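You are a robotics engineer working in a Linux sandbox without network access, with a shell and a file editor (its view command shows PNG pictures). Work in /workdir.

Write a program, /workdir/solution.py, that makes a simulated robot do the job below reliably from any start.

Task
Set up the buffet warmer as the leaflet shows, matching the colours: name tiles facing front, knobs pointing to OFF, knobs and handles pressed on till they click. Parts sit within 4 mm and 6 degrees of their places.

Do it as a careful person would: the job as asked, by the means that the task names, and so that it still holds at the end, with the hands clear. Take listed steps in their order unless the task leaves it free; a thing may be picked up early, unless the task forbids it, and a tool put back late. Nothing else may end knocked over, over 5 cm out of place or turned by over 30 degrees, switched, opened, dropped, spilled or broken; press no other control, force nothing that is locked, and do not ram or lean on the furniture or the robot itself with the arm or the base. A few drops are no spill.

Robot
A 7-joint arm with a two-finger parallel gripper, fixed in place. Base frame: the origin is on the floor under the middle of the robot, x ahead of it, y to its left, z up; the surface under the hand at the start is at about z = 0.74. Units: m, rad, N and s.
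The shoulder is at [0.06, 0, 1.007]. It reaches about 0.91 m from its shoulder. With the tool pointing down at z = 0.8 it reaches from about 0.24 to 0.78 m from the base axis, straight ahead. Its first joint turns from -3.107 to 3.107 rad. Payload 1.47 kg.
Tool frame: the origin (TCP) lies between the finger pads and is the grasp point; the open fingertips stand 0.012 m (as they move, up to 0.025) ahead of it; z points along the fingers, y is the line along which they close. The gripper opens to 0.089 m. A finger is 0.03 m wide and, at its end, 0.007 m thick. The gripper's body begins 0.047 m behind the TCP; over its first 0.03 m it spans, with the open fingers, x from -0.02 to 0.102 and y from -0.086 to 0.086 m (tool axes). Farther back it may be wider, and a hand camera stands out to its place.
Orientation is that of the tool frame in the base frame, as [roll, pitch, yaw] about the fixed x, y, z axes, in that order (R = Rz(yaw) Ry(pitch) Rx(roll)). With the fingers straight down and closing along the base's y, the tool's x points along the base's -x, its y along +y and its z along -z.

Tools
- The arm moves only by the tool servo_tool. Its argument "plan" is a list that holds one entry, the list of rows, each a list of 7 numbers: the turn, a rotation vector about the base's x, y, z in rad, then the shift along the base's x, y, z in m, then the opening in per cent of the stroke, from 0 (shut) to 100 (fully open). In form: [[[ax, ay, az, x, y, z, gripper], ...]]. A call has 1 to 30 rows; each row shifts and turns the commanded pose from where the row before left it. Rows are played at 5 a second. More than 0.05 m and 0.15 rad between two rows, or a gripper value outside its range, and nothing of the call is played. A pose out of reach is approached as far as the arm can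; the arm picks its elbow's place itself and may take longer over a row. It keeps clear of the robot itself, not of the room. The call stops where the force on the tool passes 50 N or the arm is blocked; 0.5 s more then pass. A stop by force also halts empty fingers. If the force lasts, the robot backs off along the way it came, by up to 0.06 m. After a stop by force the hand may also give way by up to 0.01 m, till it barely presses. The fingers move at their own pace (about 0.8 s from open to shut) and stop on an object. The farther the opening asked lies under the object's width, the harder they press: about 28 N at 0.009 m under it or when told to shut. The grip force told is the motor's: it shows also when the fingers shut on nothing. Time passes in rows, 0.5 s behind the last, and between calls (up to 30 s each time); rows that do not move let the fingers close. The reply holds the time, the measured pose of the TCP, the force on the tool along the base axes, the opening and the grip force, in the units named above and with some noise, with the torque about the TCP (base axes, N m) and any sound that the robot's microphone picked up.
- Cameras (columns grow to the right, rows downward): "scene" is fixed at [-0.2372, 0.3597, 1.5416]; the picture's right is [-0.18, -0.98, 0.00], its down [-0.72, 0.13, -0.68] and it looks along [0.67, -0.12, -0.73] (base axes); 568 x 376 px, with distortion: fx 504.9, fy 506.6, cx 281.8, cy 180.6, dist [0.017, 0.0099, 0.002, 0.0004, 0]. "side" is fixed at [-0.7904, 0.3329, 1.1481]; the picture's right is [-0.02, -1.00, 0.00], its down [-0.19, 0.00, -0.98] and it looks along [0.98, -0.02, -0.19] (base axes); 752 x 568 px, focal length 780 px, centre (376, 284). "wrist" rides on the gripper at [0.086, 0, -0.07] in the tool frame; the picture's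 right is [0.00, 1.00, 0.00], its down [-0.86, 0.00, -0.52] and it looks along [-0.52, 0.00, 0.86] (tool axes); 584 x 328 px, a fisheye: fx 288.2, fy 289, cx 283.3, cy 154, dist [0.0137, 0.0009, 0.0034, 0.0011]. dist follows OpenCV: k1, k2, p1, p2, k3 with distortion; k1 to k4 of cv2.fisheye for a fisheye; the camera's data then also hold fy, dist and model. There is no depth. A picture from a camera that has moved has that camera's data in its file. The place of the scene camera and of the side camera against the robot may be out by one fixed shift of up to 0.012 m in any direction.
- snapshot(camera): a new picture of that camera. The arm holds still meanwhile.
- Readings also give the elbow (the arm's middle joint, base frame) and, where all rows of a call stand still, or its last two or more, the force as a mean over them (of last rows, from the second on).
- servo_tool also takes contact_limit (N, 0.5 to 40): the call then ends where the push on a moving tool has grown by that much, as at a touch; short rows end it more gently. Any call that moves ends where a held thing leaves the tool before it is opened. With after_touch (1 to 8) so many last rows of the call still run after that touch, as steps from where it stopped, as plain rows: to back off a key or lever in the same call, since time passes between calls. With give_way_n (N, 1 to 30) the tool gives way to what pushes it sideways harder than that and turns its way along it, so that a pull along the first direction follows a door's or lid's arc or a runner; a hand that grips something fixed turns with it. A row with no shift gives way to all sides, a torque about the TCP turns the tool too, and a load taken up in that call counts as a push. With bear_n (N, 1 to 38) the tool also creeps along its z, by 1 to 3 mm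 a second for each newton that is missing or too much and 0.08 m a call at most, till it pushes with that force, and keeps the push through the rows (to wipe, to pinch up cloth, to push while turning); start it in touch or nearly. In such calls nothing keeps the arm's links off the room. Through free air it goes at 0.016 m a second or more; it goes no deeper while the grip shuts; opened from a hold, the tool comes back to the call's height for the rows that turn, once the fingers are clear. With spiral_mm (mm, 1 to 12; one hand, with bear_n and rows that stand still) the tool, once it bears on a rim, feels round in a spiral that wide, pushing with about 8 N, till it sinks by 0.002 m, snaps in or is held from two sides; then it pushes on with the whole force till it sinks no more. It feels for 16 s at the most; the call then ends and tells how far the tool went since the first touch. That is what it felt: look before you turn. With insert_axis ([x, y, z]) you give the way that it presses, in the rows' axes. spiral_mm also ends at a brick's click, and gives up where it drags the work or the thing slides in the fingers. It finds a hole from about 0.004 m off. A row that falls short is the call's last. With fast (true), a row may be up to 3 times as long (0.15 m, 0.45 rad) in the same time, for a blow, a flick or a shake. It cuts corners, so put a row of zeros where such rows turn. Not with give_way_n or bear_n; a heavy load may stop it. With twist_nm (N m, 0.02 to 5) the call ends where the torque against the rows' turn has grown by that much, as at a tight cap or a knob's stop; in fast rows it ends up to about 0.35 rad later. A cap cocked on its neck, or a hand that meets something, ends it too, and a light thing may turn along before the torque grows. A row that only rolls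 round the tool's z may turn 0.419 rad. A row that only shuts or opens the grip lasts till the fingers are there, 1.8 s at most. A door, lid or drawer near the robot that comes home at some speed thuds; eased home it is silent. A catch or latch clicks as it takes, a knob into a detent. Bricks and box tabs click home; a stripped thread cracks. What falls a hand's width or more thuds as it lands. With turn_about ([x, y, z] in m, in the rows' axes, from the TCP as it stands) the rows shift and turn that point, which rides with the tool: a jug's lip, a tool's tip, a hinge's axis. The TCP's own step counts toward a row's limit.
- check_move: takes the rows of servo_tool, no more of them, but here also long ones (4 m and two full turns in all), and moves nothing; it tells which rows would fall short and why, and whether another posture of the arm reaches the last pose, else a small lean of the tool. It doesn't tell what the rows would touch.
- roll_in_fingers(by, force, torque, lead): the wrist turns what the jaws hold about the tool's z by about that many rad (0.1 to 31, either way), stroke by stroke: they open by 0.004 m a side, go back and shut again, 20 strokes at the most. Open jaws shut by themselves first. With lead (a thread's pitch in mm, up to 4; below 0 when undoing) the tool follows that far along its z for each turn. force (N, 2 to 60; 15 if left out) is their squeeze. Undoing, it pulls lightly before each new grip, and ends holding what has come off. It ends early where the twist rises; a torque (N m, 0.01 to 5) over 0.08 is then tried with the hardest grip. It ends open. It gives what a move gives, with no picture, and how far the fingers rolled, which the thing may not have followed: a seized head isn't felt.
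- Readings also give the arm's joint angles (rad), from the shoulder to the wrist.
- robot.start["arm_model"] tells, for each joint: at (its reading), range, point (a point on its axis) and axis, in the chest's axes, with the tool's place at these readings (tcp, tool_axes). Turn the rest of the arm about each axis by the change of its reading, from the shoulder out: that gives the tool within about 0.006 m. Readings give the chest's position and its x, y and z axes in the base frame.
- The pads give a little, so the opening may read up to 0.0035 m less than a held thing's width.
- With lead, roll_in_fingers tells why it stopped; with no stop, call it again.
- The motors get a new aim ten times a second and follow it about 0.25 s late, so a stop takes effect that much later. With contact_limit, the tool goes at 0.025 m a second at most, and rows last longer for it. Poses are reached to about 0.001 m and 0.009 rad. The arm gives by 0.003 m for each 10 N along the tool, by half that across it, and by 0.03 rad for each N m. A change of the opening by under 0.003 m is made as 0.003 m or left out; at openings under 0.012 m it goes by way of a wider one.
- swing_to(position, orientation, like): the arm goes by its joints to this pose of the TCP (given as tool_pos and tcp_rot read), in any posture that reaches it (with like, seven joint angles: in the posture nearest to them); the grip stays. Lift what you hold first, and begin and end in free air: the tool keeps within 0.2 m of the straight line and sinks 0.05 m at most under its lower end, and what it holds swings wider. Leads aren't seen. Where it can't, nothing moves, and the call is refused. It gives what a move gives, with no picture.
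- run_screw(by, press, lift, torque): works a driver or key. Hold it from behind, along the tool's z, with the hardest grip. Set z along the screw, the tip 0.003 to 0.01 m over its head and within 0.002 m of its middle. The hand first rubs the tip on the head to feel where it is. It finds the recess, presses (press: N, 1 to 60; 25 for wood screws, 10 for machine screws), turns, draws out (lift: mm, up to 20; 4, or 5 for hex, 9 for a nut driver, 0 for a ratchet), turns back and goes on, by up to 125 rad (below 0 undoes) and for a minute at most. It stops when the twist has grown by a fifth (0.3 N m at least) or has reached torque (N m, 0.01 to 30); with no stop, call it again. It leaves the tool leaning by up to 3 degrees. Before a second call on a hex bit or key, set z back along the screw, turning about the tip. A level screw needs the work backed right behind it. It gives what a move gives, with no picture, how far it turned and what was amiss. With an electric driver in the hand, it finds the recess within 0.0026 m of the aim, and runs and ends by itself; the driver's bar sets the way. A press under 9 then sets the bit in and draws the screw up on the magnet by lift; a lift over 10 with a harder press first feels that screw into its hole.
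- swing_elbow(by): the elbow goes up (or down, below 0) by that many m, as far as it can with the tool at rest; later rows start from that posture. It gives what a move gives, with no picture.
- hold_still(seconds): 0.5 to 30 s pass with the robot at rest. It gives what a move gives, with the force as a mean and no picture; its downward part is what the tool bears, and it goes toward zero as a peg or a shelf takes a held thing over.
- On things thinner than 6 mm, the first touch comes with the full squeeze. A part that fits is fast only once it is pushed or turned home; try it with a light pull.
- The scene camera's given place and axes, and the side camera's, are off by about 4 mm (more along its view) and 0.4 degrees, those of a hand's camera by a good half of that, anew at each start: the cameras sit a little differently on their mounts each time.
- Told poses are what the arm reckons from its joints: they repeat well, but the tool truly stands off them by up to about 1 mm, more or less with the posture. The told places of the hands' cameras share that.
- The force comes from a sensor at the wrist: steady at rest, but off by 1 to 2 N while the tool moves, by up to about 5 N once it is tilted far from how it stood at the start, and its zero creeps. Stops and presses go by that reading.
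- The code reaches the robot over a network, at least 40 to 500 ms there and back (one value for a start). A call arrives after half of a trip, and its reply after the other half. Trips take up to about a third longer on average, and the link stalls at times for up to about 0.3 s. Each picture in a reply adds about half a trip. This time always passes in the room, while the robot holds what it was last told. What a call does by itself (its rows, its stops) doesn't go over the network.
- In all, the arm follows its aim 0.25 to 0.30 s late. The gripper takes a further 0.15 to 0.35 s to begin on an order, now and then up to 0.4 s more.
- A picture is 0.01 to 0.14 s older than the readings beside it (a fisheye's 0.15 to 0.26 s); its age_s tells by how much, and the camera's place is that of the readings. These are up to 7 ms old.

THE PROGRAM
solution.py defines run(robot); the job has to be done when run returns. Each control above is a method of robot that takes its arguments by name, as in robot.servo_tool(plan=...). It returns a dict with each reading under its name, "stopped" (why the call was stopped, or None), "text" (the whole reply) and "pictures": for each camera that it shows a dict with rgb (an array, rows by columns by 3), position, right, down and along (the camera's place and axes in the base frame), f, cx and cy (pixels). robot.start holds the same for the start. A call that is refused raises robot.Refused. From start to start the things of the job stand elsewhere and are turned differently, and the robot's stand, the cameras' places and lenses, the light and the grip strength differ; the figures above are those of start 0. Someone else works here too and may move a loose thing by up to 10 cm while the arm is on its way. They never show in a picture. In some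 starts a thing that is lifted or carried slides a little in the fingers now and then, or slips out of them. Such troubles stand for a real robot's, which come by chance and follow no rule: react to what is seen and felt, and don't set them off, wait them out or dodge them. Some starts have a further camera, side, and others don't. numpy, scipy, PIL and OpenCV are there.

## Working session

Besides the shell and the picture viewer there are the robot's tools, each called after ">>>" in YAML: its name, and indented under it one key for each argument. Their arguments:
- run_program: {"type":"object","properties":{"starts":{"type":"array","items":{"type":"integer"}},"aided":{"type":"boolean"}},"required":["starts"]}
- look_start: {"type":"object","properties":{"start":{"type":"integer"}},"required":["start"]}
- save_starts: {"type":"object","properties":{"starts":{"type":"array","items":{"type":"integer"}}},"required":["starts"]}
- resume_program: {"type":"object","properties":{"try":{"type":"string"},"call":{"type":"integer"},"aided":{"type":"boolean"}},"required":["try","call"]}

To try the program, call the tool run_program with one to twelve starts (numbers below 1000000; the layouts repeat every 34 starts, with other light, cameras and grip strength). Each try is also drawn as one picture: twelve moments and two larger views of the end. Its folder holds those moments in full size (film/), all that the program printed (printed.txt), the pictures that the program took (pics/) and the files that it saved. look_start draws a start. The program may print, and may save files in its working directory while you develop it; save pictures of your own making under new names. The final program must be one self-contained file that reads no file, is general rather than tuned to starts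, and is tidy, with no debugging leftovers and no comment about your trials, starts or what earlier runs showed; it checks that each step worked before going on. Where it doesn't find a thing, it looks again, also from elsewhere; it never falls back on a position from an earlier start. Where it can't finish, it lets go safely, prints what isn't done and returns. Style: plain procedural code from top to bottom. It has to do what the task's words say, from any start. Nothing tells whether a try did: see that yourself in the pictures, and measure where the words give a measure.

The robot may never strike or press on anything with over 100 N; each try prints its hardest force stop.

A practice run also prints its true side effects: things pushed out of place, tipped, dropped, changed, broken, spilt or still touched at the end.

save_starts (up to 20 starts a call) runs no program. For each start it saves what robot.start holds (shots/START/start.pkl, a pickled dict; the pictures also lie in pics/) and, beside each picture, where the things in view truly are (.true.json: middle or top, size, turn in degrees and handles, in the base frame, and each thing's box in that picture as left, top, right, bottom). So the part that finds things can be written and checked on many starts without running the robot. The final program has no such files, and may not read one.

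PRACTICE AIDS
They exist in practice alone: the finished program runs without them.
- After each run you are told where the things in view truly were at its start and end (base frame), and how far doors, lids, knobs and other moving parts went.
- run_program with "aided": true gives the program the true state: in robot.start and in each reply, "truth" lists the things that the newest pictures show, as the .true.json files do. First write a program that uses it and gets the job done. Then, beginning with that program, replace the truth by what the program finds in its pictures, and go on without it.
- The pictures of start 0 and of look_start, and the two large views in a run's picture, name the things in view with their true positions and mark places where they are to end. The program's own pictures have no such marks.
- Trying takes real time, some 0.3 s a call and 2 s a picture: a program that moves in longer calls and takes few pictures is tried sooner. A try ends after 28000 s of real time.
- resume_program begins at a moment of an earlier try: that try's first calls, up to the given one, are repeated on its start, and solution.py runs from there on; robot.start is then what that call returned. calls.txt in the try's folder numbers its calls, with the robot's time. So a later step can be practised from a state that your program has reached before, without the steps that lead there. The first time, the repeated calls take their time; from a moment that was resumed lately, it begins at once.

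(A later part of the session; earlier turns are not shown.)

```bash
cd /workdir; ls; wc -l src/*.py dev/hooks.py; cat src/a_head.py src/b_arm.py
```

```text
dev
mk
pics
runs
shots
solution.py
src
start0
view
  132 src/a_head.py
  281 src/b_arm.py
  112 src/c_cam.py
  194 src/d_fit.py
  107 src/e_search.py
   99 src/f_survey.py
   84 src/g_plan.py
  307 src/h_work.py
   94 dev/hooks.py
 1410 total
"""Set up the buffet warmer as its leaflet shows.

The hand camera finds the warmer and the parts. Each part is then looked at again, picked up, measured in
the fingers, set into its place and checked: handles, knobs, crocks, lids, name tiles, spoons.
Poses are 4 x 4 matrices in the base frame; lengths are in metres.
"""
from functools import lru_cache
from types import SimpleNamespace

import cv2
import numpy as np
from scipy.optimize import least_squares
from scipy.spatial.transform import Rotation

UP = np.array([0.0, 0.0, 1.0])
TABLE_HEIGHT = 0.74
STROKE = 0.089

S = SimpleNamespace()  # all that the program knows of the robot and the table


class Failed(Exception):
    """A step did not work; the message says why."""


# ---------------------------------------------------------------- shapes

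# Solids are (form, centre, half sizes) in mm, in the frame of their thing: origin under its middle, x to the
# right, y to the back, z up, as it stands on the finished warmer.
WELLS = (-125, 0, 125)
SHAPES = {
    "warmer": [("box", (0, 0, 38), (215, 62, 38)), ("box", (0, -94, 16), (215, 32.5, 16))]
              + [("box", (x - 27, -95, 39), (27, 8, 7)) for x in WELLS]
              + [("box", (x, 72, 56), (11, 10, 20)) for x in WELLS]
              + [("disc", (x + 30, -95, 38), (3, 3, 6)) for x in WELLS]
              + [("disc", (x, y, 81), (4, 4, 5)) for x in (-200, 200) for y in (-36, 36)],
    "handle": [("box", (0, 0, 40.5), (46, 8.5, 5.5))] + [("disc", (x, 0, 17.5), (9.5, 9.5, 17.5)) for x in (-36, 36)],
    "knob": [("disc", (0, 0, 10), (15, 15, 10))],
    "crock": [("disc", (0, 0, 38), (48, 48, 38))],
    "lid": [("disc", (0, 0, 13), (49.5, 49.5, 2)), ("disc", (0, 0, 39), (14.5, 14.5, 8)),
            ("disc", (0, 0, 23), (9, 9, 8)), ("disc", (0, 0, 8), (41, 41, 8))],
    "tile": [("box", (0, 0, 22), (22, 3, 22))],
    "spoon": [("box", (0, 0, 42), (6, 3, 42)), ("bowl", (0, 0, 104), (17, 3.5, 24))],
    "tile rack": [("box", (0, 0, -6), (38, 23, 6)), ("box", (0, 0, 7), (27, 8, 7))],
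    "spoon rack": [("box", (0, 0, -6), (31, 23, 6)), ("box", (0, 0, 15), (11, 8, 15))],
    "leaflet": [("box", (0, 65, 151), (212, 65, 152))],
    "table": [("box", (0, 0, -500), (2000, 2000, 500)), ("box", (0, 740, 0), (2000, 500, 2000))],  # with the wall
    "unseen": [("box", (0, 0, 70), (2000, 2000, 70))],
}

LONG = ("handle", "tile", "spoon")  # the parts whose outline tells how they are turned
CLICKING = ("handle", "knob")

# What a camera sees of each thing: (paint, heights at which it is searched for, radius of its edges, solids).
# The paint "own" is the thing's colour.
COLOURS = ("yellow", "red", "green")
PAINTS = (*COLOURS, "light", "dark", "grey", "wood")
LOOKS = {
    "warmer": [("dark", (75,), 0, [("disc", (x, 0, 75.7), (49.2, 49.2, 0)) for x in WELLS]),
               ("light", (75,), 0, [("box", (0, 0, 75.7), (215, 62, 0))])],
    "handle": [("dark", (44,), 1.8, [("box", (0, 0, 40.3), (45.6, 8.5, 6))]
                + [("disc", (x, 0, z), (r, r, h)) for x in (-36, 36) for z, r, h in ((7, 9.6, 7), (24, 8.9, 15))])],
    "knob": [("light", (20,), 0, [("disc", (0, 0, 20.3), (14, 14, 0))]), ("grey", (), 2, [("disc", (0, 0, 10.1), (15, 15, 10.1))])],
    "crock": [("own", (76,), 0, [("disc", (0, 0, 76.3), (48, 48, 0))]),
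              ("light", (76,), 0, [("disc", (0, 0, 76.3), (43.5, 43.5, 0))])],
    "lid": [("light", (12,), 0, [("disc", (0, 0, 11.5), (49.5, 49.5, 0.6))]),
            ("dark", (45,), 1, [("disc", (0, 0, 38.6), (14.4, 14.4, 8.2)), ("disc", (0, 0, 26), (10.6, 10.6, 9))])],
    "tile": [("own", (24, 39), 0.5, SHAPES["tile"])],
    "spoon": [("own", (60, 104), 0, [("box", (0, 0, 42), (5.9, 2.2, 42)), ("bowl", (0, -2.7, 104.2), (17, 2.3, 24))])],
    "leaflet": [("light", (6,), 0, [("box", (0, 0, 151), (212, 0.5, 152))])],
    "table": [("wood", (0,), 0, [("box", (0, 0, 0), (619, 235, 0))])],
}


# ---------------------------------------------------------------- poses

def unit(v):
    return v / (np.linalg.norm(v, axis=-1, keepdims=True) + 1e-12)


def pose(position=(0, 0, 0), turn=(0, 0, 0)):
    """The pose at a position, turned by a rotation vector."""
    T = np.eye(4)
    T[:3, :3] = cv2.Rodrigues(np.array(turn, float))[0]
    T[:3, 3] = position
    return T


def spin(angle):
    return pose(turn=(0, 0, angle))


def frame(position, z, x):
    """The pose whose z axis is z and whose x axis is as near to x as it can be."""
    z = unit(np.array(z, float))
    x = unit(x - z * np.dot(x, z))
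    T = pose(position)
    T[:3, :3] = np.column_stack([x, np.cross(z, x), z])
    return T


def shifted(T, step):
    return pose(step) @ T


def carry(T, points):
    return points @ T[:3, :3].T + T[:3, 3]


def difference(A, B):
    """The shift and the turn (base axes) that lead from pose A to pose B."""
    return B[:3, 3] - A[:3, 3], Rotation.from_matrix(B[:3, :3] @ A[:3, :3].T).as_rotvec()


def between(A, B, share):
    step, turn = difference(A, B)
    T = pose(turn=turn * share) @ A
    T[:3, 3] = A[:3, 3] + step * share
    return T


def heading(v):
    return np.arctan2(v[1], v[0])


def new_thing(kind, where, colour=None):
    return SimpleNamespace(kind=kind, pose=where, colour=colour, place=None, racked=False)


def shapes_of(thing):
    return SHAPES[thing.kind] + (SHAPES[thing.kind + " rack"] if thing.racked else [])


# ---------------------------------------------------------------- kinematics

def load_arm(start):
    model, chest = start["arm_model"], np.array(start["chest position"])
    axes = np.array(model["tool_axes"])
    S.arm = SimpleNamespace(at=np.array(model["at"]), axes=unit(np.array(model["axis"])),
                            points=np.array(model["point"]) + chest,
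                            tool=frame(model["tcp"] + chest, axes[2], axes[0]),
                            low=np.array(model["range"])[:, 0] + 0.08, high=np.array(model["range"])[:, 1] - 0.08)
    S.arm.low[3] = 0.62  # the arm is at full stretch a little below this elbow angle
    S.shoulder = S.arm.points[0]


def forward(q):
    """Tool poses, joint points and joint axes for rows of joint angles."""
    T, points, axes = np.tile(np.eye(4), (len(q), 1, 1)), [], []
    for angle, point, axis in zip((q - S.arm.at).T, S.arm.points, S.arm.axes):
        points.append(T[:, :3, :3] @ point + T[:, :3, 3])
        axes.append(T[:, :3, :3] @ axis)
        joint = np.tile(np.eye(4), (len(q), 1, 1))
        joint[:, :3, :3] = Rotation.from_rotvec(np.outer(angle, axis)).as_matrix()
        joint[:, :3, 3] = point - joint[:, :3, :3] @ point
        T = T @ joint
    return T @ S.arm.tool, np.stack(points, 1), np.stack(axes, 1)


def inverse(goals, q, relax=0):
    """Joint angles for the goal poses, found from q on, and whether they reach them.

    For the first `relax` rounds the posture also drifts to one with the elbow up and the wrist unrolled.
    """
    q = np.array(q, float)
    for k in range(relax + 14):
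        T, points, axes = forward(q)
        turn = Rotation.from_matrix(goals[:, :3, :3] @ T[:, :3, :3].transpose(0, 2, 1)).as_rotvec()
        error = np.hstack([goals[:, :3, 3] - T[:, :3, 3], 0.3 * turn])
        J = np.concatenate([np.cross(axes, T[:, None, :3, 3] - points), 0.3 * axes], 2)
        drift = -q * [0, 0, 0.3, 0, 0.1, 0, 0] * (k < relax)
        drift[:, 6] -= np.sign(q[:, 6]) * np.maximum(abs(q[:, 6]) - 2.4, 0) * (k < relax)
        missing = error - np.einsum("nij,ni->nj", J, drift)
        damped = J.transpose(0, 2, 1) @ J + (1e-3 if k < relax / 2 else 2e-5) * np.eye(6)
        step = drift + (J @ np.linalg.solve(damped, missing[..., None]))[..., 0]
        q += step / np.maximum(abs(step).max(1, keepdims=True) / 0.35, 1)
        q = np.clip(q, S.arm.low, S.arm.high)
    return q, np.linalg.norm(error, axis=1) < 0.0005


def strain(q):
    """How awkward postures are: elbow aside or stretched or folded, wrist rolled, joints near their ends."""
    near_end = np.maximum(0.35 - np.minimum(q - S.arm.low, S.arm.high - q), 0).sum(-1)
    return (0.5 * q[..., 2] ** 2 + 0.4 * q[..., 4] ** 2 + 0.08 * q[..., 6] ** 2 + 4 * near_end
            + 3 * np.maximum(0.25 - q[..., 5], 0) + 4 * np.maximum(-0.7 - q[..., 1], 0) + 4 * np.maximum(q[..., 3] - 2.7, 0))


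def postures(goals):
    """The easiest posture for each goal pose, and its strain (infinite where the pose is out of reach)."""
    goals = np.array(goals)
    offset = goals[:, :3, 3] - 0.2 * goals[:, :3, 2] - S.shoulder
    bearing = np.arctan2(offset[:, 1], offset[:, 0])
    roll = (bearing - np.arctan2(goals[:, 1, 1], goals[:, 0, 1]) + np.pi / 2) % (2 * np.pi) - np.pi
    seeds = []
    for bend, aside in ((1.0, 0), (-0.7, 0), (1.0, -0.6), (1.0, 0.6)):
        seed = np.tile([0, 0.2, aside, 1.9, 0, bend, 0], (len(goals), 1))
        seed[:, 0], seed[:, 6] = bearing - aside, roll if aside == 0 else np.where(abs(roll) > 2.4, 4 * aside, roll)
        seeds.append(seed)
    q, reached = inverse(np.tile(goals, (len(seeds), 1, 1)), np.vstack(seeds), relax=30)
    cost = np.where(reached, strain(q), np.inf).reshape(len(seeds), -1)
    best, each = cost.argmin(0), np.arange(len(goals))
    return q.reshape(len(seeds), -1, 7)[best, each], cost[best, each]


def follow(q, goal):
    """The postures along the straight way from posture q to a goal pose, or None if the arm cannot follow it."""
    start = forward(q[None])[0][0]
    step, turn = difference(start, goal)
    count = int(max(np.linalg.norm(step) / 0.025, np.linalg.norm(turn) / 0.2)) + 1
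    way = [q]
    for k in range(1, count + 1):
        after, reached = inverse(between(start, goal, k / count)[None], way[-1][None])
        if not reached[0] or abs(after[0] - way[-1]).max() > 0.6:
            return None
        way.append(after[0])
    return np.array(way)


# ---------------------------------------------------------------- clearance

def box_points(centre, half, spacing):
    """Points all over the faces of a box."""
    axes = [np.linspace(-h, h, int(np.ceil(2 * h / spacing)) + 1) for h in half]
    grid = np.stack(np.meshgrid(*axes), -1).reshape(-1, 3)
    return grid[(abs(grid) >= np.array(half) - 1e-9).any(1)] + centre


def fingertip(gap):
    """How far the fingertips stand ahead of the TCP at an opening."""
    return np.sqrt(0.055 ** 2 - (gap / 2 - 0.009) ** 2) - 0.030


def finger_boxes(gap):
    """(centre, half sizes) of the pads, finger backs, finger joints and knuckles in the tool frame."""
    tip, boxes = fingertip(gap), []
    span = np.interp(gap, (0, 0.027, 0.049, STROKE), (0.052, 0.064, 0.072, 0.086))
    back = np.interp(gap, (0, 0.027, 0.049, STROKE), (0.042, 0.048, 0.056, 0.072))
    for side in (-1, 1):
        joint = np.array([0, side * (gap / 2 + 0.011), tip - 0.05])
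        knuckle = np.array([0, side * (span - 0.008), -back])
        boxes += [((0, side * (gap / 2 + 0.0035), tip - 0.02), (0.0155, 0.0035, 0.02)),
                  ((0, side * (gap / 2 + 0.0105), tip - 0.025), (0.009, 0.0035, 0.015)),
                  (joint, (0.0155, 0.0075, 0.009)), ((joint + knuckle) / 2, (0.009, 0.011, 0.009)),
                  (knuckle, (0.009, 0.008, 0.008))]
    return boxes


@lru_cache(maxsize=64)
def hand_points(gap):
    """Points over the hand in the tool frame, and the room that each should have around it."""
    body = [((0.007, 0, -0.064), (0.027, 0.052, 0.018)), ((0, 0, -0.13), (0.036, 0.052, 0.048)),
            ((-0.043, 0, -0.099), (0.013, 0.026, 0.019)), ((0.091, 0, -0.083), (0.017, 0.014, 0.017))]
    fingers = np.vstack([box_points(centre, half, 0.011) for centre, half in finger_boxes(gap)])
    body = np.vstack([box_points(centre, half, 0.015) for centre, half in body])
    return np.vstack([fingers, body]), np.r_[np.zeros(len(fingers)), np.full(len(body), 0.002)]


def part_points(kind):
    """Points over a part, in its own frame."""
    clouds = []
    for form, centre, half in SHAPES[kind]:
        points = box_points((0, 0, 0), half, 12)
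        if form == "disc":
            points[:, :2] /= np.maximum(np.hypot(points[:, :1], points[:, 1:2]) / half[0], 1)
        clouds.append((points + centre) / 1000)
    return np.vstack(clouds)


def solids(bodies):
    """Arrays that describe the solids of some bodies, each given as (pose, shapes)."""
    rows = [(where @ pose(np.array(centre) / 1000), np.array(half) / 1000, form == "disc", form == "bowl")
            for where, shapes in bodies for form, centre, half in shapes]
    poses, halves, discs, bowls = (np.array(column) for column in zip(*rows))
    return SimpleNamespace(poses=poses, halves=halves, discs=discs, bowls=bowls)


def obstacles(*but):
    things = [thing for thing in S.things if not any(thing is other for other in (S.held, *but))]
    room = solids([(thing.pose, shapes_of(thing)) for thing in things])
    room.exact = np.array([thing.kind in ("table", "warmer") for thing in things for _ in shapes_of(thing)])
    return room


def distances(points, room, among=slice(None)):
    """Signed distances from points (columns) to solids (rows)."""
    poses, halves, discs = room.poses[among], room.halves[among], room.discs[among]
    local = (points[None] - poses[:, None, :3, 3]) @ poses[:, :3, :3]
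    out = abs(local) - halves[:, None]
    out[discs, :, 0] = np.hypot(local[discs, :, 0], local[discs, :, 1]) - halves[discs, :1]
    out[discs, :, 1] = -1
    return np.linalg.norm(np.maximum(out, 0), axis=2) + np.minimum(out.max(2), 0)


def clearance(way, room, hand, trust=1):
    """The least room that hand and forearm have in the postures of a way, up to 0.05.

    The room to the table and the warmer, whose places are well known, counts `trust` times.
    """
    least = 0.05
    for T, joints in zip(*forward(np.atleast_2d(way))[:2]):
        wrist, elbow = joints[4], joints[3]
        arm = [*carry(T, np.array([(0, 0, -0.2), (0, 0, -0.25)])), *(wrist + k * (elbow - wrist) / 4 for k in range(4))]
        for points, pad in ((carry(T, hand[0]), hand[1]), (np.array(arm), [0.045, 0.045, 0.06, 0.065, 0.07, 0.07])):
            middle = (points.max(0) + points.min(0)) / 2
            near = distances(middle[None], room)[:, 0] < np.linalg.norm(points - middle, axis=1).max() + 0.08
            if near.any():
                gaps = (distances(points, room, near) - pad).min(1)
                least = min(least, (gaps * np.where(room.exact[near], trust, 1)).min())
    return least


def hand_and_load():
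    points, pad = hand_points(S.gap)
    if S.held is None:
        return points, pad
    load = carry(S.in_hand, part_points(S.held.kind))
    return np.vstack([points, load]), np.r_[pad, np.zeros(len(load))]


# ---------------------------------------------------------------- moving

def note(reply):
    """Keep the readings of a reply."""
    S.tool = pose(reply["tool_pos"], Rotation.from_euler("xyz", reply["tcp_rot"]).as_rotvec())
    S.joints, S.gap, S.force = np.array(reply["joint angles"]), reply["finger_gap"], np.array(reply["force"])
    return reply


def play(rows, **options):
    """Play rows of (turn, shift) with the opening last asked for."""
    rows = [[float(value) for value in (*row, S.opening)] for row in rows]
    return note(S.robot.servo_tool(plan=[rows], **options))


def glide(goal, pace=0.03, rest=0, **options):
    """Move the tool straight to a pose, at most `pace` metres a row. Returns the last reply."""
    step, turn = difference(S.tool, goal)
    count = int(max(np.linalg.norm(step) / pace, np.linalg.norm(turn) / 0.12)) + 1
    rows = [np.r_[turn, step] / count] * count + [np.zeros(6)] * rest
    for first in range(0, len(rows), 30):
        reply = play(rows[first:first + 30], **options)
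        if reply["stopped"]:
            break
    return reply


def set_gap(gap):
    S.opening = 100 * min(gap / STROKE, 1)
    return play([np.zeros(6)] * 2)


def swing(goal, q):
    """Go to a pose by the joints. Returns False if the robot refuses."""
    try:
        arrived(note(S.robot.swing_to(position=goal[:3, 3].tolist(), like=q.tolist(),
                                      orientation=Rotation.from_matrix(goal[:3, :3]).as_euler("xyz").tolist())))
    except S.robot.Refused:
        return False
    return True


def lifted(T, q, level, room, hand):
    """A free pose above T at a level, drawn in toward the shoulder if need be, and the way there from posture q."""
    rise, at_start = max(level - T[2, 3], 0), clearance(q, room, hand)
    inward = unit((S.shoulder - T[:3, 3]) * [1, 1, 0])
    for slant in (0, 0.3, 0.7):
        high = shifted(T, rise * (UP + slant * inward))
        way = follow(q, high)
        if way is not None and clearance(way[-1], room, hand) > 0.03 and clearance(way, room, hand) > min(at_start - 0.002, 0.008):
            return high, way[-1]
    return None, None


def travel(goal, q):
    """Go to a pose and posture by a way that is clear of everything: straight, or else up, across and down."""
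    room, hand = obstacles(), hand_and_load()
    at_ends = min(clearance(S.joints, room, hand), clearance(q, room, hand), 0.02)
    way = follow(S.joints, goal)
    if way is not None and abs(way[-1] - q).max() < 0.35 and clearance(way, room, hand) > at_ends - 0.003:
        return arrived(glide(goal, rest=1))
    for level in TABLE_HEIGHT + np.array([0.16, 0.20, 0.24, 0.28, 0.33, 0.38, 0.45]):
        (start, up), (end, down) = lifted(S.tool, S.joints, level, room, hand), lifted(goal, q, level, room, hand)
        if up is None or down is None:
            continue
        across = np.linspace(up, down, int(abs(up - down).max() / 0.08) + 2)
        if clearance(across, room, hand) < 0.028:
            continue
        if start[2, 3] > S.tool[2, 3] + 0.003:
            arrived(glide(start))
        if swing(end, down) or all(swing(T, via) for via, T in zip(across[3::3], forward(across[3::3])[0])) and swing(end, down):
            return arrived(glide(goal, rest=1))
    raise Failed("there is no clear way for the arm")


def lose(part, why):
    """Forget a part that is not where it should be, and give up the step; the search for it begins where it last was."""
    S.things = [thing for thing in S.things if thing is not part]
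    S.held, S.lost_at = None, part.pose[:3, 3]
    raise Failed(why)


def check_grip():
    if S.held is not None:
        S.held.pose = S.tool @ S.in_hand
        if S.gap < S.grip.width / 2:
            lose(S.held, "it is not in the fingers")


def arrived(reply):
    check_grip()
    if reply["stopped"]:
        raise Failed("the arm was stopped on its way: " + reply["stopped"])
```

```bash
cd /workdir; cat src/h_work.py
```

```text
# ---------------------------------------------------------------- taking

def middle(part):
    points = carry(part.pose, part_points(part.kind))
    return (points.min(0) + points.max(0)) / 2


def settle(goal):
    """Go to a pose close by, and take out what is left of the way after that."""
    for _ in range(2):
        step, turn = difference(S.tool, goal)
        if np.linalg.norm(step) > 0.0004 or np.linalg.norm(turn) > 0.004:
            arrived(glide(goal, pace=0.015, rest=1))


def shows(part, view):
    """How well a picture bears out both the ends and the sides of a part."""
    along = unit(part.pose[:3, 0] * [1, 1, 0])
    return min(borne_out(part, view, along), borne_out(part, view, np.cross(UP, along)))


def measure(part, views):
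    """Correct the pose of a part at rest by some pictures, the last of which must show it there."""
    fit(part, views, (0.004, 0.004, 0, 0, 0, 0.04 * (part.kind in LONG)), (12, 6, 3, 2))
    if shows(part, views[-1]) < 0.15:
        lose(part, "it is not where it was")


def examine(part):
    """Measure a part from close by. Returns the picture."""
    view = look(middle(part), 0.18, lean=0.6 * (part.kind in ("tile", "spoon")))
    measure(part, [view])
    if part.kind == "knob" and not read_pointer(part, [view]):
        lose(part, "its pointer does not show")
    return view


def withdraw():
    """Open the fingers a little and draw them back."""
    if S.held is not None:
        S.held.pose, S.held = S.tool @ S.in_hand, None
    set_gap(max(S.gap, S.grip.width + PLAY_TO_LET_GO))
    arrived(glide(S.tool @ BACK_OFF, pace=0.015, rest=1))


def take(plan, view):
    """Grip a part that was examined in a picture, and lift it."""
    part, station, S.grip = plan.part, plan.stations[0], plan.grip
    hold, planned = np.linalg.inv(part.pose) @ station.tool, part.pose
    set_gap(S.grip.width + PLAY_TO_TAKE)
    travel(station.tool @ BACK_OFF, station.back)
    measure(part, [view, snapshot()])
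    if np.linalg.norm(difference(planned, part.pose)[0]) > 0.005:
        raise Failed("it has moved")
    settle(part.pose @ hold @ pose((0, 0, -0.045)))
    if not glide(part.pose @ hold, contact_limit=6)["stopped"]:
        settle(part.pose @ hold)
        set_gap(0)
    if S.opening > 0 or abs(S.gap - S.grip.width) > 0.004:
        withdraw()
        lose(part, "the fingers did not get hold of it")
    S.held, S.taken_from = part, part.pose
    S.in_hand = S.as_gripped = np.linalg.inv(hold)
    if part.racked and not any(np.allclose(rack.pose, part.pose, atol=0.02) for rack in parts_of(part.kind + " rack", None)):
        S.things.append(new_thing(part.kind + " rack", part.pose))
    S.from_rack, part.racked = part.racked, False
    stopped = glide(shifted(S.tool, LIFTS[part.kind] * UP), contact_limit=12)["stopped"]
    check_grip()
    if stopped:
        withdraw()
        raise Failed("it does not come free")


# ---------------------------------------------------------------- setting down

# How far under the rim of its seat each part sits, and its play there.
FITS = {"handle": (0.009, 0.0015), "knob": (0.01, 0.0013), "crock": (0.045, 0.003), "lid": (0.006, 0.0025),
        "tile": (0.011, 0.002), "spoon": (0.034, 0.002)}
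# Where to feel for a seat, in steps of the play: at its middle, on its rim, at its middle again, then all around.
TAPS = [(0, 0), (0, 2.6), (0, 0)] + [(radius * np.cos(angle), radius * np.sin(angle)) for radius, count in ((1, 6), (1.9, 12))
                                     for angle in np.arange(count) * 2 * np.pi / count]


def measure_in_hand(view):
    """Find out how the held part lies between the fingers now: it may have slid toward their tips."""
    part, slides, supports = S.held, np.arange(-0.002, 0.026, 0.001), []
    for slide in slides:
        part.pose = S.tool @ pose((0, 0, slide)) @ S.as_gripped
        supports.append(borne_out(part, view, S.tool[:3, 2]) - 3 * abs(slide))
    part.pose = S.tool @ pose((0, 0, slides[np.argmax(supports)])) @ S.as_gripped
    fit(part, [view], (0.001, 0, 0.002, 0, 0.02, 0), (4, 3, 2), S.tool @ pose((0, 0, fingertip(S.gap) - 0.01)))
    S.in_hand = np.linalg.inv(S.tool) @ part.pose


def carry_over(targets):
    """Carry the held part to above one of some poses and measure it there. Returns that pose and the picture."""
    lift = LIFTS[S.held.kind] + HOVER
    hold = SimpleNamespace(tool=np.linalg.inv(S.as_gripped), width=S.grip.width, cost=0)
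    plan = plan_stops(S.held, [hold], [(targets, PLAY_TO_LET_GO, lift)])
    if plan is None:
        raise Failed("the hand has no room at its place")
    travel(shifted(plan.stations[0].tool, lift * UP), plan.stations[0].above)
    view = snapshot()
    measure_in_hand(view)
    return plan.stations[0].tool @ S.as_gripped, view


def touch_down(goal):
    """Bring the held part over a pose and lower it till it touches. Returns how far above that pose it then is."""
    tool = goal @ np.linalg.inv(S.in_hand)
    settle(shifted(tool, (S.tool[2, 3] - tool[2, 3]) * UP))
    glide(shifted(tool, -0.012 * UP), pace=0.002, contact_limit=3)
    check_grip()
    return S.tool[2, 3] - tool[2, 3]


def lower_into(seat):
    """Lower the held part into a seat, feeling around for it where it lands on the rim.

    A part that has slid in the fingers touches early. So it counts as in only when it is well under the least
    height that the rim can have, or under a height at which it has touched before.
    """
    depth, step = FITS[S.held.kind]
    rim = depth - ((S.tool @ S.as_gripped)[2, 3] - (S.tool @ S.in_hand)[2, 3])
    across = frame((0, 0, 0), UP, np.cross(S.tool[:3, 1], UP))
    for count, (x, y) in enumerate(TAPS):
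        above = touch_down(shifted(seat, carry(across, step * np.array([x, y, 0]))))
        if above < rim - depth / 2:
            return
        rim = max(rim, above)
        clear = rim if count else max(rim, min(above, 0.015) + depth)
        arrived(glide(shifted(S.tool, (clear + 0.004 - above) * UP), rest=1))
    raise Failed("it does not go into its seat")


def press(forces):
    """Press down ever harder till there is a click or the fingers slide. Returns whether there was a click."""
    start = S.tool[2, 3]
    for force in forces:
        clicked = "snap" in play([np.zeros(6)] * 6, bear_n=force, insert_axis=[0, 0, -1])["text"]
        if clicked or S.tool[2, 3] < start - 0.005:
            break
    if force > 5:
        play([np.zeros(6)] * 4, bear_n=2, insert_axis=[0, 0, -1])
    return clicked


def press_on_top(part):
    """Press a part home with the shut fingers. Returns whether it clicked."""
    set_gap(0)
    start, top = S.tool, part.pose[:3, 3] + 2 * (middle(part) - part.pose[:3, 3])
    edge = carry(S.tool, np.array([np.clip(-0.15 * S.tool[2, 0], -0.015, 0.015), 0, fingertip(0)]))
    settle(shifted(start, top - edge + 0.02 * UP))
    glide(shifted(start, top - edge - 0.005 * UP), pace=0.002, contact_limit=3)
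    clicked = press((16, 22, 28, 36))
    arrived(glide(shifted(S.tool, 0.02 * UP)))
    arrived(glide(start, rest=1))
    return clicked


def as_seen(seat, view):
    """Where a seat on the warmer is by a picture from close by."""
    known = S.warmer.pose
    support = fit(S.warmer, [view], (0.002, 0.002, 0.0005, 0, 0, 0.003), (6, 3, 2))
    seen, S.warmer.pose = S.warmer.pose, known
    return seen @ np.linalg.inv(known) @ seat


def sits(part, seat, views):
    """Measure a part that was set into a seat. Returns whether it sits there, straight and all the way down."""
    part.pose, found = seat, []
    wanted = middle(part)
    for lean in (0, -0.1, 0.1, -0.22, 0.22) if part.kind in ("tile", "spoon") else (0,):
        part.pose = seat @ pose(turn=(lean, 0, 0))
        support = fit(part, views, (0.002, 0.002, 0.002, 0.04, 0.04, 0.03 * (part.kind in LONG)), (8, 4, 2), seat)
        found.append((support - 0.3 * abs(lean), part.pose))
    support, part.pose = max(found, key=lambda entry: entry[0])
    return (support > 0.12 and np.linalg.norm(middle(part) - wanted) < 0.0038
            and np.linalg.norm(difference(seat, part.pose)[1]) < np.radians(5))


def put(place):
    """Set the held part into its place on the warmer and check that it sits there."""
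    part = S.held
    seat = as_seen(*carry_over(same_poses(part.kind, S.warmer.pose @ place)))
    lower_into(seat)
    clicked = press((12, 17, 21, 25) if part.kind in CLICKING else (5,))
    withdraw()
    part.pose = seat
    if part.kind in CLICKING and not clicked and not press_on_top(part):
        raise Failed("it does not click")
    if not sits(part, seat, [snapshot()]) and part.kind not in CLICKING:
        raise Failed("it does not sit right")
    part.place = place


def put_back():
    """Put the held part back where it was taken."""
    part = S.held
    spot, _ = carry_over(same_poses(part.kind, S.taken_from))
    if S.from_rack:
        lower_into(spot)
    else:
        touch_down(spot)
    withdraw()
    part.racked = S.from_rack


def set_aside(part, grips, spots, drop=0.0):
    """Move a part to one of some spots, letting go of it `drop` above. Returns False if no grip serves for that."""
    view, targets = examine(part), [shifted(spot, drop * UP) for spot in spots]
    plan = plan_move(part, grips, targets)
    if plan is None:
        return False
    take(plan, view)
    target, _ = carry_over(targets)
    touch_down(target)
    arrived(glide(shifted(S.tool, 0.001 * UP)))
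    withdraw()
    part.pose = shifted(target, -drop * UP)
    return True


def stand_up(handle):
    """Stand a handle that lies on its side between two wells of the warmer; lay it there first if it is hemmed in."""
    spots = [S.warmer.pose @ pose((x, 0, 0.076), np.radians(turn) * UP) for x in (-0.0625, 0.0625) for turn in (90, 270)]
    standing = [spot @ spin(turn) for spot in spots for turn in (0, -0.3, 0.3)]
    if set_aside(handle, LEG_GRIPS, standing, drop=0.006):
        return
    plan = plan_move(handle, LEG_GRIPS, [shifted(spot, 0.006 * UP) for spot in standing], [spot @ ON_SIDE for spot in spots])
    if not (plan and set_aside(handle, BAR_GRIPS, [plan.stations[0].tool @ np.linalg.inv(plan.grip.tool)])
            and set_aside(handle, LEG_GRIPS, standing, drop=0.006)):
        raise Failed("it cannot be stood up")


# ---------------------------------------------------------------- the job

SEATS = {"knob": (30, -95, 32), "crock": (0, 0, 25), "lid": (0, 0, 95.5), "tile": (-27, -95, 32), "spoon": (0, 74, 40)}


def steps(order):
    """The kind, colour and place (in the warmer's frame) of each part, in the leaflet's order."""
    jobs = [("handle", None, pose((x, 0, 0.076), (0, 0, np.pi / 2))) for x in (-0.2, 0.2)]
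    for kind, seat in SEATS.items():
        jobs += [(kind, colour if kind in ("crock", "tile", "spoon") else None, pose(np.add(seat, (x, 0, 0)) / 1000))
                 for x, colour in zip(WELLS, order)]
    return jobs


def fetch(kind, colour, place):
    """Pick up a part for a place."""
    seat = S.warmer.pose @ place
    loose = sorted((part for part in parts_of(kind, colour) if part.place is None),
                   key=lambda part: np.linalg.norm(part.pose[:3, 3] - seat[:3, 3]))
    if not loose:
        raise Failed("it was not found")
    upright, targets = [part for part in loose if part.pose[2, 2] > 0.9], same_poses(kind, seat)
    part = (upright or loose)[0]
    if not upright:
        stand_up(part)
    elif len(upright) > 1 and np.linalg.norm(part.pose[:3, 3] - seat[:3, 3]) > 0.03:
        plans = [plan for plan in (plan_move(each, GRIPS[kind], targets) for each in upright) if plan]
        part = min(plans, key=lambda plan: plan.cost).part if plans else part
    view = examine(part)
    plan = plan_move(part, GRIPS[kind], targets)
    if plan is None:
        raise Failed("no grip reaches both it and its place")
    take(plan, view)


def do_step(kind, colour, place):
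    """Bring a part to its place, starting over after a mishap. Returns whether it is there."""
    carried = 0
    for _ in range(5):
        try:
            if S.held is not None and carried > 1:
                put_back()
            if S.lost_at is not None:
                search_again()
            if S.held is None:
                fetch(kind, colour, place)
                carried = 0
            carried += 1
            put(place)
            return True
        except Failed as why:
            print(f"{colour or 'a'} {kind}: {why}")
    if S.held is not None:
        put_back()
    return False


def inspect():
    """Look the warmer over. Returns the parts that do not sit in their places."""
    views = [look(carry(S.warmer.pose, np.array([x, y, 0.08])), 0.27, lean)
             for x, y, lean in ((-0.12, -0.04, 0.5), (0.12, -0.04, 0.5), (0.1, 0.02, 0), (-0.1, 0.02, 0))]
    return [part for part in S.things if part.place is not None and not sits(part, S.warmer.pose @ part.place, views)]


def run(robot):
    learn_parts(learn_scene(begin(robot)))
    for job in steps(COLOURS):
        if not do_step(*job):
            break
    print([(part.kind, part.colour) for part in inspect()])
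```

```bash
cd /workdir; cat src/g_plan.py src/f_survey.py; cat dev/hooks.py
```

```text
# ---------------------------------------------------------------- choosing a grip

def grip(point, closing, tilts, depth, width, lean=0, cost=0, rest=STANDING):
    """Ways to hold a part: aiming at a point of it, closing along some headings, with the hand tilted by some angles.

    The fingers' lowest corner is `depth` under the point; `lean` is the slope of the gripped wall. In mm and degrees.
    """
    poses = [pose(np.array(point) / 1000, (0, np.radians(lean), 0)) @ spin(np.radians(way - 90)) @ pose(turn=(0, np.pi + tilt, 0))
             @ pose((0, 0, (depth - 15.5 * abs(np.sin(tilt))) / np.cos(tilt) / 1000 - fingertip(width / 1000)))
             for way in closing for tilt in np.radians(tilts)]
    return [SimpleNamespace(tool=np.linalg.inv(rest) @ tool, width=width / 1000, cost=cost + 2 * (1 + tool[2, 2]))
            for tool in poses]


AROUND = range(0, 360, 15)
GRIPS = {
    "handle": grip((0, 0, 40.5), (90, 270), range(-50, 51, 10), 20, 17),
    "knob": grip((0, 0, 23), AROUND, range(-30, 31, 10), 19, 30) + grip((0, 0, 23), AROUND, (-15, 0, 15), 16, 30, cost=1),
    "crock": grip((43.6, 0, 70), (0, 180), range(-45, 46, 15), 15, 7, lean=4),
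    "lid": grip((0, 0, 45), (0,), range(-50, 51, 10), 23, 29),
    "tile": [hold for x in (0, -10, 10) for depth in (15, 8)
             for hold in grip((x, 0, 37), (90, 270), range(-40, 41, 10), depth, 6, cost=abs(x) / 25 + (15 - depth) / 8)]
            + grip((0, 0, 42), (0, 180), range(-50, 51, 10), 21, 44, cost=2),
    "spoon": grip((0, 0, 104), (0, 180), range(-60, 61, 10), 22, 34),
}
# A handle on its side is moved by its bar, and stood up by a leg, with one finger under the bar.
BAR_GRIPS = grip((0, -17.5, 9.5), (90, 270), range(-30, 31, 10), 6.5, 11, rest=ON_SIDE)
LEG_GRIPS = [hold for x in (-36, 36) for hold in grip((x, 0, 10.6), (0, 180), (-65, 65), 14.4, 18)]
# The turns that leave a part the same, and how far it is lifted to come free of its seat.
SAME = {"handle": (0, 180), "knob": (0,), "crock": AROUND, "lid": AROUND, "tile": (0,), "spoon": (0,)}
LIFTS = {"handle": 0.022, "knob": 0.024, "crock": 0.062, "lid": 0.026, "tile": 0.026, "spoon": 0.05}
BACK_OFF = pose((0, 0, -0.07))
PLAY_TO_TAKE, PLAY_TO_LET_GO, HOVER = 0.012, 0.0055, 0.015


def same_poses(kind, where):
    return [where @ spin(turn) for turn in np.radians(SAME[kind])]


def station(goal, q, lift, room, hand):
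    """A tool pose with the postures back along the fingers and above it, or None if a way to them is not clear."""
    ways = follow(q, goal @ BACK_OFF), follow(q, shifted(goal, lift * UP))
    if any(way is None or clearance(way, room, hand, trust=2.5) < 0.001 for way in ways):
        return None
    return SimpleNamespace(tool=goal, back=ways[0][-1], above=ways[1][-1])


def plan_stops(part, grips, stops):
    """The grip that serves best at all stops, and a station for each; None if there is no such grip.

    A stop is a choice of poses for the part, the play that the fingers need, and a height that must be free above.
    The cost comes from the arm's strain and from the room around the hand.
    """
    room, weighed = obstacles(part), set()
    goals = [np.array([[T @ hold.tool for T in places] for hold in grips]) for places, _, _ in stops]
    q, costs = zip(*((q.reshape(len(grips), -1, 7), costs.reshape(len(grips), -1))
                     for q, costs in (postures(each.reshape(-1, 4, 4)) for each in goals)))
    while True:
        total = sum(each.min(1) for each in costs) + [hold.cost for hold in grips]
        best = total.argmin()
        if not np.isfinite(total[best]):
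            return None
        picks = [(n, best, each[best].argmin()) for n, each in enumerate(costs)]
        hands = [hand_points(grips[best].width + play) for _, play, _ in stops]
        if not weighed.issuperset(picks):
            for n, _, k in set(picks) - weighed:
                free = clearance(q[n][best, k], room, hands[n], trust=2.5)
                costs[n][best, k] += 4 * ramp(free, 0.016, 0) ** 2 if free > 0.001 else np.inf
            weighed.update(picks)
            continue
        stations = [station(goals[n][best, k], q[n][best, k], stops[n][2], room, hands[n]) for n, _, k in picks]
        if all(stations):
            return SimpleNamespace(part=part, grip=grips[best], stations=stations, cost=total[best])
        for n, _, k in picks:
            costs[n][best, k] += 0 if stations[n] else np.inf


def plan_move(part, grips, targets, starts=None):
    """How best to take a part where it is (or at one of the starts) and to set it down at one of the targets, or None."""
    lift = LIFTS[part.kind]
    return plan_stops(part, grips, [(starts or same_poses(part.kind, part.pose), PLAY_TO_TAKE, lift),
                                    (targets, PLAY_TO_LET_GO, lift + HOVER)])


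# ---------------------------------------------------------------- getting to know the table

PARTS = ([("crock", colour, 1) for colour in COLOURS] + [("lid", None, 3)]
         + [(kind, colour, 1) for kind in ("spoon", "tile") for colour in COLOURS] + [("handle", None, 2), ("knob", None, 3)])


def locate_warmer(views):
    """Find the warmer roughly, in the first pictures or else from above."""
    for attempt in range(6):
        area = pose((0.4, 0, TABLE_HEIGHT)), (0.6, 0.9)
        warmer, merit = max((find_fixture("warmer", new_area(*area, [view], 0.007), np.eye(4), (0, np.pi)) for view in views),
                            key=lambda entry: entry[1])
        if merit > 0.85:
            return warmer
        S.back = spin((0.8, 0, -0.8, 0.4, -0.4, 1.2)[attempt])[:3, 0]
        views = [look(0.4 * S.back + TABLE_HEIGHT * UP, 0.45, lean=0.3), snapshot("scene")]
    raise Failed("the warmer was not found")


def survey(shift=0.0):
    """Pictures of the whole table from above."""
    spots = [(-0.36, -0.02, 0.15), (-0.1, -0.02, 0.15), (0.2, -0.02, 0.2), (0.48, -0.05, 0.45),
             (0.42, -0.2, 0.1), (0.18, -0.22, 0.3), (0.03, -0.22, -0.25), (-0.12, -0.22, 0.3), (-0.33, -0.2, 0)]
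    return [look(carry(S.frame, np.array([x + shift, y, 0])), 0.43, lean) for x, y, lean in spots]


def learn_scene(views):
    """Find the warmer, the table and the leaflet, and calibrate the hand camera. Returns the survey's pictures."""
    unseen = new_thing("unseen", pose((0, 0, TABLE_HEIGHT + 0.1)))
    S.things = [unseen]
    S.warmer = warmer = locate_warmer(views)
    S.frame = warmer.pose @ spin(np.pi * (warmer.pose[:2, 1] @ warmer.pose[:2, 3] < 0))
    S.back = S.frame[:3, 1]
    S.table_top = new_thing("table", S.frame @ pose((0, -0.15, 0)))
    S.things += [warmer, S.table_top]
    views = survey()
    fit(warmer, views, (0.02, 0.02, 0, 0, 0, 0.1), (16, 8, 4))
    fit(warmer, views, (0.005, 0.005, 0, 0, 0, 0.02), (6, 3, 2), calibrate=True)
    table, merit = find_fixture("table", new_area(S.frame @ pose((0.2, -0.1, 0)), (0.85, 0.42), views, 0.006), np.eye(4), (-0.25, 0.25))
    S.table_top.pose = table.pose
    S.back = table.pose[:3, 1]
    S.leaflet, merit = find_fixture("leaflet", new_area(table.pose @ pose((0, -0.04, 0)), (0.65, 0.19), views, 0.006),
                                    pose(turn=(-0.52, 0, 0)), (-0.2, 0.2))
    S.things.append(S.leaflet)
    unseen.pose = pose((0, 0, TABLE_HEIGHT))
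    views += [look(warmer.pose[:3, 3] + 0.076 * UP, 0.3, 0.25, roll) for roll in (1.3, -1.3)]
    if fit(warmer, views, (0.005, 0.005, 0, 0, 0, 0.02), (4, 2, 2), calibrate=True) < 0.5:
        raise Failed("the warmer does not show clearly")
    panel = np.array([(x, y, 0.032) for x in np.linspace(-0.2, 0.2, 21) for y in (-0.11, -0.12)])
    warmer.pose = max((warmer.pose, warmer.pose @ spin(np.pi)), key=lambda T: paint_at("dark", carry(T, panel), views).mean())
    return views


def find_missing(area):
    """Search an area for all parts that are not known. Returns whether all are known now."""
    complete = True
    for kind, colour, count in PARTS:
        count -= len(parts_of(kind, colour))
        if count and len(find_parts(kind, colour, area, count)) < count:
            complete = False
    return complete


def learn_parts(views):
    """Find all loose parts; where some are missing, look again from elsewhere."""
    for shift in (0.09, -0.07, None):
        if find_missing(new_area(S.table_top.pose, (0.63, 0.25), views)) or shift is None:
            break
        views = survey(shift)
    S.things = [thing for thing in S.things if thing.kind != "unseen"]


def search_again():
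    """Look for a lost part: around where it last was, then all over the table."""
    spot, S.lost_at = np.r_[S.lost_at[:2], TABLE_HEIGHT], None
    S.things.append(new_thing("unseen", pose((0, 0, TABLE_HEIGHT))))
    views = [look(spot + aside * S.frame[:3, 0], 0.33, lean) for aside, lean in ((0, 0.1), (-0.07, 0.4), (0.07, -0.2))]
    warmer_top = S.warmer.pose @ pose((0, 0, 0.076))
    found = (find_missing(new_area(frame(spot, UP, S.table_top.pose[:3, 0]), (0.2, 0.2), views))
             or find_missing(new_area(warmer_top, (0.215, 0.062), views)))
    learn_parts(views if found else survey())


def parts_of(kind, colour):
    return [thing for thing in S.things if (thing.kind, thing.colour) == (kind, colour)]


def begin(robot):
    S.robot, S.opening, S.white, S.mount_error = robot, 100, None, np.eye(4)
    S.things, S.held, S.lost_at = [], None, None
    note(robot.start)
    load_arm(robot.start)
    pictures = robot.start["pictures"]
    S.mount = np.linalg.inv(S.tool) @ camera_pose(pictures["wrist"])
    views = [new_view(pictures["wrist"], True), new_view(pictures["scene"], False)]
    S.white = views[0].white
    return views


import pickle,re,os
np.set_printoptions(precision=1,suppress=True,linewidth=190)
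_LOG=open('log.txt','w',buffering=1); _N=[0]; _V=[]
def log(*a): print(*a,file=_LOG)
_print=print
def print(*a,**k):
    if 'file' not in k: _print(*a,file=_LOG)
    _print(*a,**k)
def rel(T,F=None):
    X=np.linalg.inv(S.warmer.pose if F is None else F)@T
    return '%s r%s'%(X[:3,3]*1e3,np.degrees(Rotation.from_matrix(X[:3,:3]).as_rotvec()))
_play=play
def play(rows,**o):
    a=S.tool; r=_play(rows,**o); _N[0]+=1
    if o and o.get('contact_limit') not in (3,6,12) and o.get('bear_n') not in(2,12) or r['stopped'] and o.get('contact_limit')!=3 or 'heard' in r['text'] or len(rows)==2 and S.opening==0 and not np.any(rows):
        extra=[l for l in r['text'].split('\n') if not re.match(r'(time_s|tool_pos|tcp_rot|force:|moment|finger_gap|grip_force|joint angles|elbow|chest|joints allow|mean force|stopped in|truth)',l)]
        log('    t%.0f play'%r['time_s'],o,'asked',np.sum(rows,0)[3:]*1e3,'went',(S.tool[:3,3]-a[:3,3])*1e3,'F',S.force,'gap %.1f'%(S.gap*1e3),'|',(r['stopped'] or '')[:60],' '.join(extra)[:260])
    return r
_fit=fit; _QUIET=False; _LAST=[]
def fit(thing,views,*a,**k):
    P=thing.pose; s=_fit(thing,views,*a,**k)
    if _QUIET: _LAST.append(s); return s
    if len(views)<3 and getattr(S,'leaflet',None) is not None:
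        F=S.tool if thing is S.held else S.warmer.pose; d,t=difference(P,thing.pose)
        log('    v%d fit %s %.2f'%(len(_V)-1,thing.kind,s),'d',d@F[:3,:3]*1e3,'t',np.degrees(t@F[:3,:3]),'in hand' if thing is S.held else rel(thing.pose))
        if _V: _V[-1].fits.append((thing.kind,thing.colour,P,thing.pose))
    return s
_snapshot=snapshot
def snapshot(camera='wrist'):
    v=_snapshot(camera)
    c=SimpleNamespace(**{k:x for k,x in vars(v).items() if k not in('smooth','paint','lit','open','fingers')})
    c.things=[SimpleNamespace(**vars(t),is_held=t is S.held) for t in S.things]; c.mount_error=S.mount_error; c.fits=[]; c.held=None if S.held is None else (S.held.kind,S.in_hand); _V.append(c)
    return v
def save_views(): pickle.dump((_V,S.mount),open('views.pkl','wb'))
_swing=swing
def swing(goal,q):
    a=S.joints; r=_swing(goal,q)
    if not r: log('    swing refused',a,q)
    elif abs(S.joints-q).max()>.3: log('    swing ended in',S.joints,'wanted',q)
    return r
_note=note; _TRUE={}
def note(r):
    S.reply=r; _note(r)
    for t in r.get('truth') or []:
        L=_TRUE.setdefault(t['name'],[]); c=np.array(t['centre'])
        if np.linalg.norm(c-S.tool[:3,3])<.11 and S.gap<.05 and S.opening==0: continue
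        if not any(np.linalg.norm(c-x)<.004 for x in L):
            if r['time_s']>70 or L and not any(k in t['name'] for k in('knob','lid')): log('    t%.0f NEWPOS'%r['time_s'],t['name'],c*1e3,'tilt',t['tilt'],'yaw',t['yaw'],'tool',S.tool[:3,3]*1e3,'was',[x*1e3 for x in L[-3:] if np.linalg.norm(c-x)<.15])
            L.append(c)
    return r
def true_of(part,r=None):
    T=(r or S.reply).get('truth') or []
    T=[t for t in T if part.kind==t['name'].split()[-1] and (part.colour is None or part.colour in t['name'])]
    if not T: return None
    mid=carry(part.pose,np.array([0,-.0225*(part.kind=='warmer'),dict(knob=10,crock=38,lid=23.5,tile=22,spoon=64,warmer=43)[part.kind]/1e3]))
    t=min(T,key=lambda t:np.linalg.norm(t['centre']-mid))
    return t,np.array(t['centre'])-mid,(t['yaw']-np.degrees(heading(part.pose[:,0]))+180)%360-180
def versus(part,tag,F):
    x=true_of(part)
    if x: log('      TRUE %s-est'%tag,x[1]@F[:3,:3]*1e3,'yaw %.1f tilt'%x[2],x[0]['tilt'])
_mih=measure_in_hand
def measure_in_hand(view):
    r=_mih(view); log('      slid',(S.in_hand[:3,3]-S.as_gripped[:3,3])*1e3); play([np.zeros(6)]) if 'truth' in S.reply else 0; versus(S.held,'in hand',S.tool); return r
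_take=take
def take(plan,view):
    p=plan.part; log('t%.0f TAKE'%S.reply['time_s'],p.kind,p.colour,'cost %.1f'%plan.cost,'w%.0f'%(plan.grip.width*1e3),'grip z',plan.grip.tool[:3,2],'x',plan.grip.tool[:3,0],'at',rel(p.pose),plan.stations[0].back); _take(plan,view)
_put=put
def put(place):
    p=S.held
    try: _put(place)
    finally:
        if S.held is None and 'truth' in S.reply:
            play([np.zeros(6)]); X=p.pose; p.pose=S.warmer.pose@place; versus(p,'placed',S.warmer.pose); p.pose=X
_td=touch_down
def touch_down(goal):
    r=_td(goal); log('      above %.1f'%(r*1e3),'F',S.force,'off',difference(goal@np.linalg.inv(S.in_hand),S.tool)[0][:2]*1e3); return r
_lp=learn_parts
def learn_parts(views):
    _lp(views); log('t%.0f known'%S.reply['time_s'],' '.join('%s:%.2f'%(t.kind,getattr(t,'merit',0)) for t in S.things),'mount',rel(S.mount_error,np.eye(4)))
_shows=shows
def shows(part,view):
    r=_shows(part,view); log('      shows %.2f'%r); return r
_sits=sits
def sits(part,seat,views):
    global _QUIET
    _QUIET=True; r=_sits(part,seat,views); _QUIET=False; X=part.pose; s=max(_LAST); _LAST.clear(); _V[-1].fits.append((part.kind,part.colour,seat,X))
    m=middle(part); part.pose=seat; w=middle(part); part.pose=X
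    log('    v%d SITS'%(len(_V)-1),part.kind,part.colour,r,'%.2f'%s,(m-w)@S.warmer.pose[:3,:3]*1e3,np.degrees(difference(seat,X)[1])@S.warmer.pose[:3,:3]); return r
_run=run
def run(robot):
    try: _run(robot)
    finally: save_views()
```

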